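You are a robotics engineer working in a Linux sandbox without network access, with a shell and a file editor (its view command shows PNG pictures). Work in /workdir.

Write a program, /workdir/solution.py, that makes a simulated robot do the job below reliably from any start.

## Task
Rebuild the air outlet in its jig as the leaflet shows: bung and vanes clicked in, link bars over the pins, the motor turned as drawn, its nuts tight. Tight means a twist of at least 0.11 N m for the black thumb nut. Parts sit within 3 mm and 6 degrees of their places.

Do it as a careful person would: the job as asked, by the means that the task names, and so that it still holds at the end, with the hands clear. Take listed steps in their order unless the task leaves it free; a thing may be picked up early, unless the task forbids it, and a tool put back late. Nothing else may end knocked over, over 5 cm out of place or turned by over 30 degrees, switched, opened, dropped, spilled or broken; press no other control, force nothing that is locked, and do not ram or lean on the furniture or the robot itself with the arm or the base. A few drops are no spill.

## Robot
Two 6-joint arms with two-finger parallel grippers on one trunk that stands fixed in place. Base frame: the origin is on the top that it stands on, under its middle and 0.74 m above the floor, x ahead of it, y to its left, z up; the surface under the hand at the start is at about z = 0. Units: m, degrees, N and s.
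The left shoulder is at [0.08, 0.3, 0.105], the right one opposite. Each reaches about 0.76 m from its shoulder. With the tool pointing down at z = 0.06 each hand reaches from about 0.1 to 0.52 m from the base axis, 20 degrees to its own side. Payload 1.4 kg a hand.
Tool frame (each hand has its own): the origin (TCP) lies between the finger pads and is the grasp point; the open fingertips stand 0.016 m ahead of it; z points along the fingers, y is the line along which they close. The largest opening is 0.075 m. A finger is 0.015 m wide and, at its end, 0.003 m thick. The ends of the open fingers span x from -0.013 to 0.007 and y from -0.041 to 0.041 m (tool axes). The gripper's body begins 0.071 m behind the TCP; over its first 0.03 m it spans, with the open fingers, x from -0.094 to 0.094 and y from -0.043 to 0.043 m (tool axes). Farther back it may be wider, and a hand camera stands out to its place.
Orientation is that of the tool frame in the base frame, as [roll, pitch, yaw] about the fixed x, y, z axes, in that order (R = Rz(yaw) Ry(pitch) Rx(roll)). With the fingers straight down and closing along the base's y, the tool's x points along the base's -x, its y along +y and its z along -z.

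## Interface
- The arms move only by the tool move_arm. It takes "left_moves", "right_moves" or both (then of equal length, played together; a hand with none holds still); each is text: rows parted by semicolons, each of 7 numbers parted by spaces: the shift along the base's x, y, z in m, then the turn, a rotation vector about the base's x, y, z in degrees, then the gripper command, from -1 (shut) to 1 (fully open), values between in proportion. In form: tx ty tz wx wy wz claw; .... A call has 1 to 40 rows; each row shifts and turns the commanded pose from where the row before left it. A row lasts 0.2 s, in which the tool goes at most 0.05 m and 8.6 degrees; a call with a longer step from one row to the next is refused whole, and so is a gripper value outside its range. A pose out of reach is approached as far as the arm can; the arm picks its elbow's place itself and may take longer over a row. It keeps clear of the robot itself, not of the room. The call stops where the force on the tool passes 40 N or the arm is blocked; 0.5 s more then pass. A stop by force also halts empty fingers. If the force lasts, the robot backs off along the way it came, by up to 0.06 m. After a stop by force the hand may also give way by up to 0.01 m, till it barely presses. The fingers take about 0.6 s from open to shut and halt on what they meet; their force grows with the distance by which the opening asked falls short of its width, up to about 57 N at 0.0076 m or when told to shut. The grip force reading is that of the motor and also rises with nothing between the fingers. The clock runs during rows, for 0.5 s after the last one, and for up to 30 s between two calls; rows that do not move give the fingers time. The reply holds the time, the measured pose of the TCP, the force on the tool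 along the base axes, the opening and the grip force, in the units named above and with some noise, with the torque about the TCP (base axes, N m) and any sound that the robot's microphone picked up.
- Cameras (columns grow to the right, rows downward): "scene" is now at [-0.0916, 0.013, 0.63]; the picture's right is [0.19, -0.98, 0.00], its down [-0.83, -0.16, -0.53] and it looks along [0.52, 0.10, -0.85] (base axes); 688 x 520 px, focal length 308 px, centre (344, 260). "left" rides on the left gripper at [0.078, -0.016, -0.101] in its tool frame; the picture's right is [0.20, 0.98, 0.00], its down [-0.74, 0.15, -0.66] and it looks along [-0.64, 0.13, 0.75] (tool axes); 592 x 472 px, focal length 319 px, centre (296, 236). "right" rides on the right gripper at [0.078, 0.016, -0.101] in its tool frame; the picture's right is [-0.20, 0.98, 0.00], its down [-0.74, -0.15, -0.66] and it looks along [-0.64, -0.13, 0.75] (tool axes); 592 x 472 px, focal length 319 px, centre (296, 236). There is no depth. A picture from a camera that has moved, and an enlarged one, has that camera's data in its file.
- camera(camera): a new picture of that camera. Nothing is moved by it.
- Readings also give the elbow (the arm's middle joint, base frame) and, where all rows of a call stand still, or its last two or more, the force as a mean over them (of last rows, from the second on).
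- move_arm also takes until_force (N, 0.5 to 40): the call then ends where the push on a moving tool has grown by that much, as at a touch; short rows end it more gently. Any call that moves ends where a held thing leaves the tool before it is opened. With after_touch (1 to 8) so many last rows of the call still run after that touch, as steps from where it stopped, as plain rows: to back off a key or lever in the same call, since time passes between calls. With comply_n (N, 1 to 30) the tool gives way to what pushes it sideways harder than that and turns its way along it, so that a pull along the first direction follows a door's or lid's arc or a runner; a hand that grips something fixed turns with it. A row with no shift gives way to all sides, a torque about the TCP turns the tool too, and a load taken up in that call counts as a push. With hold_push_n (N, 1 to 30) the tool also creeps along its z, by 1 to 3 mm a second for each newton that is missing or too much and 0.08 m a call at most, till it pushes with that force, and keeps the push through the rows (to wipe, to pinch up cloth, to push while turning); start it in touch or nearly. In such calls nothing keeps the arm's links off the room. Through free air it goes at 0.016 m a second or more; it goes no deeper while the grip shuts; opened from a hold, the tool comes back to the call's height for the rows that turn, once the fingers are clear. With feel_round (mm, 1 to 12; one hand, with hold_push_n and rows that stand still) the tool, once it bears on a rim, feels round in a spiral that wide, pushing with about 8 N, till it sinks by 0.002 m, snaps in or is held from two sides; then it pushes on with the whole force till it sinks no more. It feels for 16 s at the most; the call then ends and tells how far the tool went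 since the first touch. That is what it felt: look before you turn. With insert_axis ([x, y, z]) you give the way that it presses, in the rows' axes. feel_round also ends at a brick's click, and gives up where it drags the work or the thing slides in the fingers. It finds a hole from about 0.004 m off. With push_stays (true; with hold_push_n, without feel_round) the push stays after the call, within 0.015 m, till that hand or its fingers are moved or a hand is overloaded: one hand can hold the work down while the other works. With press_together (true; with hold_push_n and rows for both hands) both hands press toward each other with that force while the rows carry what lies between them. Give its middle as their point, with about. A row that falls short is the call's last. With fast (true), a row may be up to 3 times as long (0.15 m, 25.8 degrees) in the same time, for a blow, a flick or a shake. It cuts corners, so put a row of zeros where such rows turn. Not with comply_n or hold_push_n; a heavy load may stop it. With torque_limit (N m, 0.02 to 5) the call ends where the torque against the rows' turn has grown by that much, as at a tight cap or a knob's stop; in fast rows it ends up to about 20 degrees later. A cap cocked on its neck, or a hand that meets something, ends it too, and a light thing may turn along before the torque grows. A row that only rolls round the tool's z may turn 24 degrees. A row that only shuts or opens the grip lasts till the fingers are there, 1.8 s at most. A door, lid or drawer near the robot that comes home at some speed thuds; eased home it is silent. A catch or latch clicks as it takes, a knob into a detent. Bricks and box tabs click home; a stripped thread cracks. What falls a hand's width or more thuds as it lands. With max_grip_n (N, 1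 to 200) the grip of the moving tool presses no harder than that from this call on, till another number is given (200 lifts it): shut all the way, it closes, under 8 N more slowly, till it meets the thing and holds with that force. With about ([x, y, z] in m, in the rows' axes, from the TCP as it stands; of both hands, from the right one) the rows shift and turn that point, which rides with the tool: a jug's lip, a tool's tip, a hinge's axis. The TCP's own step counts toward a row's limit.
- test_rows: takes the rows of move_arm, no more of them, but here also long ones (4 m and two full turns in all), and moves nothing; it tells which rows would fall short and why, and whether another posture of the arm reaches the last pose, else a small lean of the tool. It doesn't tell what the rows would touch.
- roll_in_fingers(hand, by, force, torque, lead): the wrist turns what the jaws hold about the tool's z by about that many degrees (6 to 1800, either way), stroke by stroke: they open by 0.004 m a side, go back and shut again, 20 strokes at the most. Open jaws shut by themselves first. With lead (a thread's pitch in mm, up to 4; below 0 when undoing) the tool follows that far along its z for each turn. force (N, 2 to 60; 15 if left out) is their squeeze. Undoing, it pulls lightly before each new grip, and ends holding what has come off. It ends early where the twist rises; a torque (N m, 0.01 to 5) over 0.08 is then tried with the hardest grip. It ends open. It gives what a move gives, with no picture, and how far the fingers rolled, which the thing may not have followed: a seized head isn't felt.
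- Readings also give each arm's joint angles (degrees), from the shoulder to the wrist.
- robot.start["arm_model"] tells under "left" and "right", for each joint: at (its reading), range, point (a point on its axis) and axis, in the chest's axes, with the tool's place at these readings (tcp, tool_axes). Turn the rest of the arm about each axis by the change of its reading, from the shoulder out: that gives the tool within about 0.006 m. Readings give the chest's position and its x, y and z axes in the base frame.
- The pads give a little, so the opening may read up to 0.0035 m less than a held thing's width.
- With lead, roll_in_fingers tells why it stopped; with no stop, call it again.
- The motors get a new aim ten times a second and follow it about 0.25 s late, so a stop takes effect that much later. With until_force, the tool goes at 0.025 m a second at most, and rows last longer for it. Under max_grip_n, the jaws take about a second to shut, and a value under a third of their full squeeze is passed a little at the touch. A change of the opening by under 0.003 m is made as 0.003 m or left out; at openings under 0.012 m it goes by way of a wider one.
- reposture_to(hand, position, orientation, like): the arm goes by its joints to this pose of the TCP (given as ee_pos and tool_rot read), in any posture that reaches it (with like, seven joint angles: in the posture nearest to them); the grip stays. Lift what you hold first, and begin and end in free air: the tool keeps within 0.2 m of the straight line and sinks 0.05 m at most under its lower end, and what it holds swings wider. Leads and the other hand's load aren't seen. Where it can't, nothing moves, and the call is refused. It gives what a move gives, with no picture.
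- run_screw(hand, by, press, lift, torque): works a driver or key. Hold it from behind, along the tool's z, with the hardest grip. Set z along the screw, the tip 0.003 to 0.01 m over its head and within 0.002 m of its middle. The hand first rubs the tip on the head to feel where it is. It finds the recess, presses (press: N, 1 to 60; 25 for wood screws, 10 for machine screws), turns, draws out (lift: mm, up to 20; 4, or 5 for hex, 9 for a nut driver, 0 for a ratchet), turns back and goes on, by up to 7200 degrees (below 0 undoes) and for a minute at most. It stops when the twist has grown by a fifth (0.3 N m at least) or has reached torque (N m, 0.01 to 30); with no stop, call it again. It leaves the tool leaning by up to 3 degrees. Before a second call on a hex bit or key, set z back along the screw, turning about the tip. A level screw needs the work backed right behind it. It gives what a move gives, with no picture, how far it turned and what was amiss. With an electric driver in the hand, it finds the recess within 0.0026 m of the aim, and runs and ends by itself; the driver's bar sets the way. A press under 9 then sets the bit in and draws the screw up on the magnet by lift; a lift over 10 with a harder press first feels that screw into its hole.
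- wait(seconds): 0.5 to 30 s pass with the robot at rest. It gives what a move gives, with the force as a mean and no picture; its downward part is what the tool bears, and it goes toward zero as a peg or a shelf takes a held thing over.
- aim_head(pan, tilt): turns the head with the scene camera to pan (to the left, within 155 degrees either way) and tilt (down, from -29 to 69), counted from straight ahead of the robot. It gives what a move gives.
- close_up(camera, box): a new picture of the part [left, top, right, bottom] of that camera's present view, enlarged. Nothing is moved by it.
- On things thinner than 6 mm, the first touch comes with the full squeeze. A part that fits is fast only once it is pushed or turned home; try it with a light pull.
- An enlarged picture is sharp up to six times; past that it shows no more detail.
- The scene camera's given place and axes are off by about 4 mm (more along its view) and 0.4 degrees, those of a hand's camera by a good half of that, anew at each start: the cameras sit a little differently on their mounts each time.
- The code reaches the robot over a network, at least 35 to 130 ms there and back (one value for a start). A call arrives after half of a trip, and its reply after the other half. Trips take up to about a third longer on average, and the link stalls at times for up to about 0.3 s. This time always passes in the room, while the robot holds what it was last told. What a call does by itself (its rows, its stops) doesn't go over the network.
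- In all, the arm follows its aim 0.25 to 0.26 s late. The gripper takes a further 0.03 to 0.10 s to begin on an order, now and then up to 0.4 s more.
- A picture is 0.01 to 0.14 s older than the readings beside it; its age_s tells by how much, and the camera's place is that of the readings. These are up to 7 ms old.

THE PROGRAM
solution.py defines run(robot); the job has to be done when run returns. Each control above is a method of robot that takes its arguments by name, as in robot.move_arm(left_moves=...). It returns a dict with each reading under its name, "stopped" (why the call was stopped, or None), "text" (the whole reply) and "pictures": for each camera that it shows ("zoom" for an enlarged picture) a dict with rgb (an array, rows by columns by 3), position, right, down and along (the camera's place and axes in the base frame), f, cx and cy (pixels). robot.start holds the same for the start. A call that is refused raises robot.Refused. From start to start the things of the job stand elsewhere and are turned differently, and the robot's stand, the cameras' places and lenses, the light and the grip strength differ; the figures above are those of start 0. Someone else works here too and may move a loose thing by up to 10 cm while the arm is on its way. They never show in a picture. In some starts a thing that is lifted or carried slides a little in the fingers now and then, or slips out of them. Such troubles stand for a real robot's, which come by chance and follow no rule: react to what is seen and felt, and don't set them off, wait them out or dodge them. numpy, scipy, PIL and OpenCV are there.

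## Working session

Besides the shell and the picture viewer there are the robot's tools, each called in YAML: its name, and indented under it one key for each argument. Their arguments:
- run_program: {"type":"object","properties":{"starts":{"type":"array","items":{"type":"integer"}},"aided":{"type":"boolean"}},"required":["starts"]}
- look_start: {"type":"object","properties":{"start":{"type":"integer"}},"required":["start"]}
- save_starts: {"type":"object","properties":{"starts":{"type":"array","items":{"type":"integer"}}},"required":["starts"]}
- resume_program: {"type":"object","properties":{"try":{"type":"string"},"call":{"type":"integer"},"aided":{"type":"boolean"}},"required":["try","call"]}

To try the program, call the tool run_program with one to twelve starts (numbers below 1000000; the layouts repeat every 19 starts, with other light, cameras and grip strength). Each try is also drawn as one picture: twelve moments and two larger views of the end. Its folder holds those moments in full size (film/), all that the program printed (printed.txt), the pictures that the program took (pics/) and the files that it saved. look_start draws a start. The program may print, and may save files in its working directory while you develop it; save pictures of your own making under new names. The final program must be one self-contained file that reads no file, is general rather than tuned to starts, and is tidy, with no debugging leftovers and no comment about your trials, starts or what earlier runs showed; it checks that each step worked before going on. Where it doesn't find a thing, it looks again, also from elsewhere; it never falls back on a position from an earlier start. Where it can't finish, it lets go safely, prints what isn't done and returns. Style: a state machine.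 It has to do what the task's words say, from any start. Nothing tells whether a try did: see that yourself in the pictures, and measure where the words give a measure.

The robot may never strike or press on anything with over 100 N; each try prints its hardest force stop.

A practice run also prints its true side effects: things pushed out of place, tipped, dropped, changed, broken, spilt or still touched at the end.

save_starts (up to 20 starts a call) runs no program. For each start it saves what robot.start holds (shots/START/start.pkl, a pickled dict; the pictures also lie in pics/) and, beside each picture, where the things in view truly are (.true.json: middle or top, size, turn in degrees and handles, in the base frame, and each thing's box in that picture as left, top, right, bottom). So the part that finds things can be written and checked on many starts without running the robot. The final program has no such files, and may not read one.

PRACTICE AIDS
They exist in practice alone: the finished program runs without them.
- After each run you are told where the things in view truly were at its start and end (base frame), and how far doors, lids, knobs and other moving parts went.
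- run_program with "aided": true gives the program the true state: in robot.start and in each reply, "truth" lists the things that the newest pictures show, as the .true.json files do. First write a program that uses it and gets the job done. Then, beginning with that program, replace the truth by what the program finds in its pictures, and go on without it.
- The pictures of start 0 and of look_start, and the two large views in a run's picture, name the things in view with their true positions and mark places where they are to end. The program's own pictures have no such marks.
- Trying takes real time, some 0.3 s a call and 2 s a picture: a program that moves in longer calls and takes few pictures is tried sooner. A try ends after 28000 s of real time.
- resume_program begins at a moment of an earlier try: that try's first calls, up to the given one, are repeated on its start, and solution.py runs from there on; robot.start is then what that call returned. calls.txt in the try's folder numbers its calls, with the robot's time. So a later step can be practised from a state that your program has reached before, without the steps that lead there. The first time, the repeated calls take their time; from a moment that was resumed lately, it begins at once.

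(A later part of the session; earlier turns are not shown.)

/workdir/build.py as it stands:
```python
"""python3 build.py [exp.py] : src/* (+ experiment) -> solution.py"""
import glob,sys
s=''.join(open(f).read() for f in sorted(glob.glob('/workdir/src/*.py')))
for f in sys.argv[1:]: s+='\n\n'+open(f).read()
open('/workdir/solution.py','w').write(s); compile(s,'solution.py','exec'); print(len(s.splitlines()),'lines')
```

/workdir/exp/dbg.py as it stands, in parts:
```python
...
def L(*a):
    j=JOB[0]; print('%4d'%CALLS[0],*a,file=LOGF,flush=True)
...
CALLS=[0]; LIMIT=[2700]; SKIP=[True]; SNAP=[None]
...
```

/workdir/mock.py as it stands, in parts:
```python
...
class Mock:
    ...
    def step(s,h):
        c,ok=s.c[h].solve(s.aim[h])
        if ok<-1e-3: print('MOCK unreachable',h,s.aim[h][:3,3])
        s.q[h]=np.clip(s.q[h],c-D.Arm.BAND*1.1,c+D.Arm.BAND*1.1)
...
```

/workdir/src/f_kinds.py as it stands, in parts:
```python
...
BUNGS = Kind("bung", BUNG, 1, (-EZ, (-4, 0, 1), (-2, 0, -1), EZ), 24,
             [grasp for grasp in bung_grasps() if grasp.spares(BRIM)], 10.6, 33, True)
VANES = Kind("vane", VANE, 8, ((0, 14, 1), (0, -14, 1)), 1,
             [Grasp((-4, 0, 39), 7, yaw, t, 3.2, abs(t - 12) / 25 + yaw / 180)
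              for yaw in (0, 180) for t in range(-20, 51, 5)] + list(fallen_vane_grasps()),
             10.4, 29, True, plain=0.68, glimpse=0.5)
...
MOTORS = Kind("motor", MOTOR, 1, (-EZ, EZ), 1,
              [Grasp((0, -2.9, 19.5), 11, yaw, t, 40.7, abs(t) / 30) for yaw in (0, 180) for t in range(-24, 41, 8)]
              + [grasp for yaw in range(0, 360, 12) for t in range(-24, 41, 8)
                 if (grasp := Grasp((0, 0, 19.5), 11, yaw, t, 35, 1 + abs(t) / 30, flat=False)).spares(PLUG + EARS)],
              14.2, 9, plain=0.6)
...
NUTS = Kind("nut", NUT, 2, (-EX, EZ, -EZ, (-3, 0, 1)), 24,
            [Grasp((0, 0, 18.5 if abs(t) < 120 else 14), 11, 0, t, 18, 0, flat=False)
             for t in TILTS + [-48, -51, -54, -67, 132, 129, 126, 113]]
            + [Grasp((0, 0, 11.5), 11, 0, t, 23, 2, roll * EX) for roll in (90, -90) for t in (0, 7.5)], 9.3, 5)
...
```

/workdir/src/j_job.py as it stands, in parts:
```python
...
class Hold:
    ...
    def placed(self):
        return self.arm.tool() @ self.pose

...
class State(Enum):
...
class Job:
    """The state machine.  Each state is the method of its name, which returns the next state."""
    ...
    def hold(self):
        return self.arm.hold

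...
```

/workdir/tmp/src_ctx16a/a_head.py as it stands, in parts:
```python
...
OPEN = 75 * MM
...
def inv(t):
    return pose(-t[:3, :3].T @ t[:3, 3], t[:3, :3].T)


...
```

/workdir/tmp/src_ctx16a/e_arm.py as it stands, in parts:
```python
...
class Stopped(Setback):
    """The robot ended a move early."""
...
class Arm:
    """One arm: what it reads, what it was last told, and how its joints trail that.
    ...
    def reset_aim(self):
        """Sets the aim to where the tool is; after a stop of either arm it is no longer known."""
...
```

```bash
cd /workdir; awk '$1<=530' runs/039_start101/log.txt | grep -v "steer\|swing" | cut -c1-190 | head -70
```

```text
 460 nut 2 choose t935 real758 right F[-0.1 -0.2  0.4] gap 20.0
 460 no snapshot AttributeError("Can't get local object 'run.<locals>.<lambda>'")
 460 nut 2 plan t935 real758 right F[-0.1 -0.2  0.4] gap 20.0
 460 nut 2 find t935 real758 right F[-0.1 -0.2  0.4] gap 20.0
 461    frame True 1.00 n125 m0.99 tcp moved [-0.8  0.7 -0.7] [0.1 0.3 0.1] 
 461   survey right [ 218.  -296.5  210.1] walls [ 800. -620.  620.] lost ['nut']
 462    fit nut OK sup 0.98 n123 col 0.70 sh 0.75 at [ 322.5 -315.8   18. ] yaw 61 up -1.00 moved [-0.3 -0.6  1.5 -0.4  0.3 -7. ] n001
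 462 nut 2 plan t935 real762 right F[-0.1 -0.2  0.4] gap 20.0
 462   move right relay w18 cost 11.1 to [ 110.9 -120.    15.7] lean 45>27
 462 nut 2 pick t935 real771 right F[-0.1 -0.2  0.4] gap 20.0
 465    fit nut OK sup 0.96 n90 col 0.48 sh 0.78 at [ 322.7 -316.1   18.5] yaw -145 up -1.00 moved [-0.9 -0.9  1.   0.2  1.9 -2.5] n002
 467    fit nut OK sup 0.83 n114 col 0.50 sh 0.78 at [ 322.9 -315.8   18.6] yaw -147 up -1.00 moved [-0.5  0.2 -0.   0.1  0.7 -0. ] n003
 470 nut 2 set_down t961 real784 right off [ 211.9 -197.2   33.4] [ 20.1 -69.5  28.2] F[-0.1  0.2 -2.7] gap 16.7
 472    frame False 0.00 n0 m0.00 tcp moved [0. 0. 0.] [0. 0. 0.] n004
 472    held 0.87/0.53 0.94/0.58 0.94/0.58 shift [ 1.6 -0.1 -1.9] [ 0.1  1.8 -0. ] n005
 474       press 3 off [ 1.6  1.6 -1.4] [ 0.3 -0.3  0.2] F[ 0.4 -0.3  6.9] gap 16.7
 474 nut 2 release t974 real796 right off [ 1.6  1.6 -1.4] [ 0.3 -0.3  0.2] F[ 0.4 -0.3  6.9] gap 16.7
 476 nut 2 plan t979 real798 right F[-0.6  0.5 -2.7] gap 35.7
 476   move right relay w18 cost 4.2 to [160.  -28.5   8.9] lean 18>0
 476 nut 2 pick t979 real808 right F[-0.6  0.5 -2.7] gap 35.7
 479    fit nut NO sup 0.43 n42 col 0.62 sh 1.00 at [ 112.2 -113.3    5.6] yaw 174 up -0.31 moved [-10.1   5.4  -9.4  -6.2   0.7   1.9] n006
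 479 nut 2 find t994 real816 right F[1.2 2.2 0.6] gap 35.7
 480    frame True 0.89 n125 m0.88 tcp moved [0.3 0.4 0.9] [-0.  -0.4  0.1] 
 480   survey right [ -25.2 -103.5  140.3] walls [ 800. -620.  620.] lost ['nut']
 481    fit nut OK sup 0.86 n97 col 0.62 sh 1.00 at [ 110.5 -113.     6.1] yaw 174 up -0.03 moved [-2.5 -1.9 -6.1 -6.9 -1.5  0.1] n007
 481 nut 2 plan t994 real820 right F[1.2 2.2 0.6] gap 35.7
 481   move right relay w18 cost 4.6 to [170.  -54.2   8.9] lean 15>15
 481 nut 2 pick t994 real829 right F[1.2 2.2 0.6] gap 35.7
 484    fit nut OK sup 0.92 n103 col 0.75 sh 1.00 at [ 107.  -112.8    7.9] yaw 174 up -0.01 moved [-0.9  0.   0.7  0.4 -0.5  0. ] n008
 486    fit nut OK sup 0.87 n135 col 0.77 sh 1.00 at [ 107.8 -111.9    8. ] yaw 169 up -0.01 moved [ 0.2  0.9 -0.7 -0.2 -0.7  0.1] n009
 489 nut 2 set_down t1018 real844 right off [-51.6 -58.8  18.4] [ -0.4   0.2 -34.6] F[ 0.8 -0.9 -2.8] gap 16.5
 491    frame False 0.00 n0 m0.00 tcp moved [0. 0. 0.] [0. 0. 0.] n010
 491    held 1.00/0.54 1.00/0.54 1.00/0.54 shift [ 0.4 -0.1 -0.1] [-0.3 -0.9 -0. ] n011
 493       press 3 off [ 0.3 -0.9 -0.7] [ 0.1 -0.2  0.1] F[-0.1  0.1  6.9] gap 16.5
 493 nut 2 release t1026 real853 right off [ 0.3 -0.9 -0.7] [ 0.1 -0.2  0.1] F[-0.1  0.1  6.9] gap 16.5
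 495 nut 2 plan t1030 real855 right F[-1.8  0.  -2.2] gap 35.5
 495   move right final w18 cost 1.5 to [ 298.7 -177.9   25.9] lean 36>54
 495 nut 2 pick t1030 real856 right F[-1.8  0.  -2.2] gap 35.5
 498    fit nut OK sup 0.87 n104 col 0.53 sh 1.00 at [163.  -61.    5.9] yaw -174 up -0.03 moved [-2.7 -2.3 -2.1  0.3 -1.5  0.7] n012
 500    fit nut OK sup 0.75 n124 col 0.44 sh 1.00 at [160.4 -61.6   8.4] yaw 7 up 0.01 moved [ 2.4  0.8  2.5 -0.3  0.5 -0.2] n013
 507 nut 2 insert t1051 real869 right off [-128.1  120.    -0.3] [104.3  -0.5 -90.5] F[ 0.2  0.  -3.6] gap 16.4
 509    frame True 0.94 n251 m0.90 tcp moved [0.2 0.1 0.9] [-0.3 -0.  -0.3] 
 509    held 0.91/0.42 0.93/0.43 0.93/0.43 shift [-0.4  0.4 -0.3] [-0.3  0.9 -0. ] n014
 511    frame True 0.95 n226 m0.93 tcp moved [-0.4 -0.7 -0.4] [-0.3  0.1 -0. ] 
 511    held 0.91/0.43 0.96/0.43 shift [-0.1  0.4 -2.1] [-0.1 -3.3 -0. ] n015
 515       press 4 off [-0.5  2.8 -1. ] [1.  0.3 0. ] F[ 0.3 -0.3  3.9] gap 16.4
 515 nut 2 press t1068 real888 right off [-0.5  2.8 -1. ] [1.  0.3 0. ] F[ 0.3 -0.3  3.9] gap 16.4
 516       press 0 off [-0.7  2.3 -0.8] [0.8 0.4 0. ] F[ 4.3 -0.7 -2.9] gap 16.4
 516 nut 2 release t1070 real890 right off [-0.7  2.3 -0.8] [0.8 0.4 0. ] F[ 4.3 -0.7 -2.9] gap 16.4
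 518 nut 2 plan t1073 real892 right F[ 1.3 -3.2 -0.6] gap 36.4
 518 nut 2 check t1073 real892 right F[ 1.3 -3.2 -0.6] gap 36.4
 519    frame True 0.96 n105 m0.93 tcp moved [ 0.8 -1.5 -0.8] [-0.2  0.2 -0.3] 
 519    fit nut OK sup 0.84 n121 col 0.46 sh 0.98 at [ 299.8 -177.7   35.7] yaw 150 up 1.00 moved [-0.6 -0.6 -1.7  0.8 -1.2  0.2] n016
 519 nut 2 reach_nut t1073 real893 right F[ 1.3 -3.2 -0.6] gap 36.4
 522    frame True 0.98 n117 m0.97 tcp moved [1.  1.  0.5] [ 0.2 -0.2  0.1] 
 524 nut 2 wind t1084 real900 right F[0.4 0.7 0.4] gap 42.3
 528 nut 2 wind t1102 real921 right F[2.9 2.3 0.7] gap 42.3
```

```bash
cd /workdir; cat > exp/drop2.py <<'EOF'
# ---- lets parts fall and pushes too softly on purpose, to practise the recovery
LIMIT[0]=2300; Job.MOST_SETBACKS=9
DROP={}; RNG=[None]; SOFT=set()
_send=Arm.send
def send(s,aims,**k):
    j=JOB[0]
    if j and s.hold and j.step.kind is not VANES and STATE[0] in('insert','set_down') and len(aims)>12 and DROP.get(j.step.name,0)<(2 if j.step.kind in(MOTORS,NUTS) else 1) and s.hold.__dict__.setdefault('tried',CALLS[0])==CALLS[0]:
        if RNG[0] is None: RNG[0]=np.random.default_rng(int(abs(np.sum(j.scene.whole.pose))*1e6))
        DROP[j.step.name]=DROP.get(j.step.name,0)+1
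        n=int(RNG[0].uniform(.2,1)*len(aims)); _send(s,aims[:n],**k); s.claw=2*(s.gap+.01)/OPEN-1; _send(s,list(aims[n:n+3])+[aims[min(n+2,len(aims)-1)]]); s.claw=-1.; _send(s,[s.aim]*4)
        s.reset_aim(); L('DROPPED',(inv(j.world.frame)@s.hold.placed())[:3,3]*1000); raise Stopped('dropped on purpose')
    return _send(s,aims,**k)
Arm.send=send
_pr=Job.press
def press(s):
    k=s.step.kind; p=k.push
    if s.step.name in('drain bung','vane 2','vane 3') and s.step.name not in SOFT: SOFT.add(s.step.name); k.push=9 if k is BUNGS else 5
    try: return _pr(s)
    finally: k.push=p
Job.press=press
_ch=Job.choose
def choose(s):
    for st in s.steps:
        if st.name in('vane 5','vane 6','vane 7','vane 8','link bar 2'): st.done=True
    return _ch(s)
Job.choose=choose
def reach_nut(s):
    s.step.done=True; return State.CHOOSE
Job.reach_nut=reach_nut
EOF
sed -n 150,260p src/e_arm.py
```

```text
    def __init__(self, robot, side):
        self.robot, self.side = robot, side
        self.motors, self.calibration = Chain(robot.start, side), Calibration(robot.start, side)
        self.q, self.claw = np.radians(robot.start[side + "_joint angles"])[Chain.USED], 1.0
        self.lag = np.c_[np.zeros(6), self.BAND]
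        self.lag_doubt = np.eye(2) * (self.BAND[:, None, None] * 0.4) ** 2
        self.hold, self.clicked, self.trail, self.mishaps = None, False, [], []
        self.take(robot.start)
        self.aim = self.motors.tool(self.q)

    def take(self, reply):
        """Takes the readings; the finer ones of the tool's place sharpen the angles."""
        q = np.radians(reply[self.side + "_joint angles"])[Chain.USED]
        tool, jacobian = self.motors.jacobian(q)
        swing, miss = jacobian[:3], reply[self.side + "_ee_pos"] - tool[:3, 3]
        self.set_angles(q + swing.T @ np.linalg.solve(swing @ swing.T + 0.02 * np.eye(3), miss))
        self.gap = reply[self.side + "_finger_gap"]
        self.torque = np.array(reply[self.side + "_wrist_torque"])
        self.clicked |= any(word in str(reply.get("heard")) for word in ("snap", "click"))
        self.reply = reply

    def set_angles(self, q):
        self.calibration.moved(q - self.q)
        self.q = q

    @property
    def chain(self):
        return self.calibration.chain

    def true_angles(self):
        return self.q + self.calibration.error(self.q, self.calibration.slack)

    def tool(self):
        return self.chain.tool(self.true_angles())

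    def balls(self):
        return self.chain.balls(self.true_angles(), self.gap)

    def postures(self, tools):
        path, room = self.chain.solve(np.array(tools))
        if room.min() < 0:
            raise Setback("the %s arm does not reach there" % self.side)
        return path

    def steer(self, goal, step=6 * MM, **options):
        """Moves the tool along a straight line."""
        first = self.tool()
        move, twist = goal[:3, 3] - first[:3, 3], rotvec(goal @ inv(first))
        n = int(max(np.linalg.norm(move) / step, np.linalg.norm(twist) * 0.2 / step)) + 1
        self.follow(self.postures([pose(first[:3, 3] + s * move, rot(s * twist) @ first[:3, :3])
                                   for s in np.arange(1, n + 1) / n]), **options)

    def approach(self, goal, run_up, distance, angle, tries=3):
        """Steers to a pose.  Joints stick in small moves, so a miss is mended with a new run-up."""
        for k in range(tries):
            if close_to(self.tool(), goal, distance, angle):
                break
            if np.linalg.norm(goal[:3, 3] - self.tool()[:3, 3]) < 0.6 * np.linalg.norm(run_up) or k:
                self.steer(pose(-run_up) @ goal)
            self.steer(goal)

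    def travel(self, way):
        """Goes from posture to posture, slowing down at each."""
        path = []
        for a, b in zip(way, way[1:]):
            tips = self.chain.tool(np.linspace(a, b, 6))[:, :3, 3]
            length = np.linalg.norm(np.diff(tips, axis=0), axis=1).sum()
            s = np.linspace(0, 1, int(max(length / 0.022, np.abs(b - a).max() / (5 * DEG))) + 3)[1:, None]
            path += list(a + (b - a) * (s - 0.11 * np.sin(2 * np.pi * s)))
        self.follow(np.array(path), rest=3)

    def send(self, aims, **options):
        """Moves the aim through some poses, in rows that are rounded as the robot rounds them."""
        rows = []
        for aim in aims:
            move, twist = aim[:3, 3] - self.aim[:3, 3], rotvec(aim @ inv(self.aim)) / DEG
            n = int(max(np.linalg.norm(move) / 0.048, np.linalg.norm(twist) / 8.3)) + 1
            row = np.r_[(move / n).round(4), (twist / n).round(2), self.claw]
            rows += [" ".join("%.4f" % v for v in row)] * n
            self.aim = pose(self.aim[:3, 3] + n * row[:3], rot(n * row[3:6] * DEG) @ self.aim[:3, :3])
        for k in range(0, len(rows), 40):
            self.take(self.robot.move_arm(**{self.side + "_moves": ";".join(rows[k:k + 40])}, **options))
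            trouble = self.reply["stopped"] or ("out of reach" in self.reply["text"] and "a pose is out of reach")
            if trouble:
                self.reset_aim()
                raise Stopped(trouble)

    def reset_aim(self):
        """Sets the aim to where the tool is; after a stop of either arm it is no longer known."""
        self.aim = self.motors.tool(self.q)
        with suppress(self.robot.Refused):
            self.take(self.robot.reposture_to(
                hand=self.side, position=self.aim[:3, 3].tolist(), like=self.reply[self.side + "_joint angles"],
                orientation=Rotation.from_matrix(self.aim[:3, :3]).as_euler("xyz", degrees=True).tolist()))
        self.lag[:, 0] = 0

    def give(self, q, force, point):
        """How far the aims have to lead the joints for a force (N) at a point."""
        tool, jacobian = self.chain.jacobian(q)
        return jacobian.T @ np.r_[force, np.cross(point - tool[:3, 3], force)] / self.STIFFNESS

    def follow(self, path, rest=2, free=True, give=0, **options):
        """Goes through true postures, with all joints starting and arriving together."""
        begin = self.true_angles()
        steps = np.diff(np.vstack([begin, path]), axis=0)
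        ways = np.clip(steps * min(len(steps), 4) / (0.12 * DEG), -1, 1) ** 3
        slack = self.calibration.slack + (ways - self.calibration.slack) * np.abs(ways)
        angles = path - self.calibration.error(self.q + path - begin, slack)
        leads = self.lag[:, 0] + self.lag[:, 1] * ways + give
        aims = np.vstack([self.q + leads[0], angles + leads] + [angles[-1] + leads[-1]] * rest)
        aims = np.clip(aims, *(self.motors.range + (0.01, -0.01)).T)
```

```bash
cd /workdir; python3 build.py exp/dbg.py exp/drop2.py
```

```text
2613 lines
```

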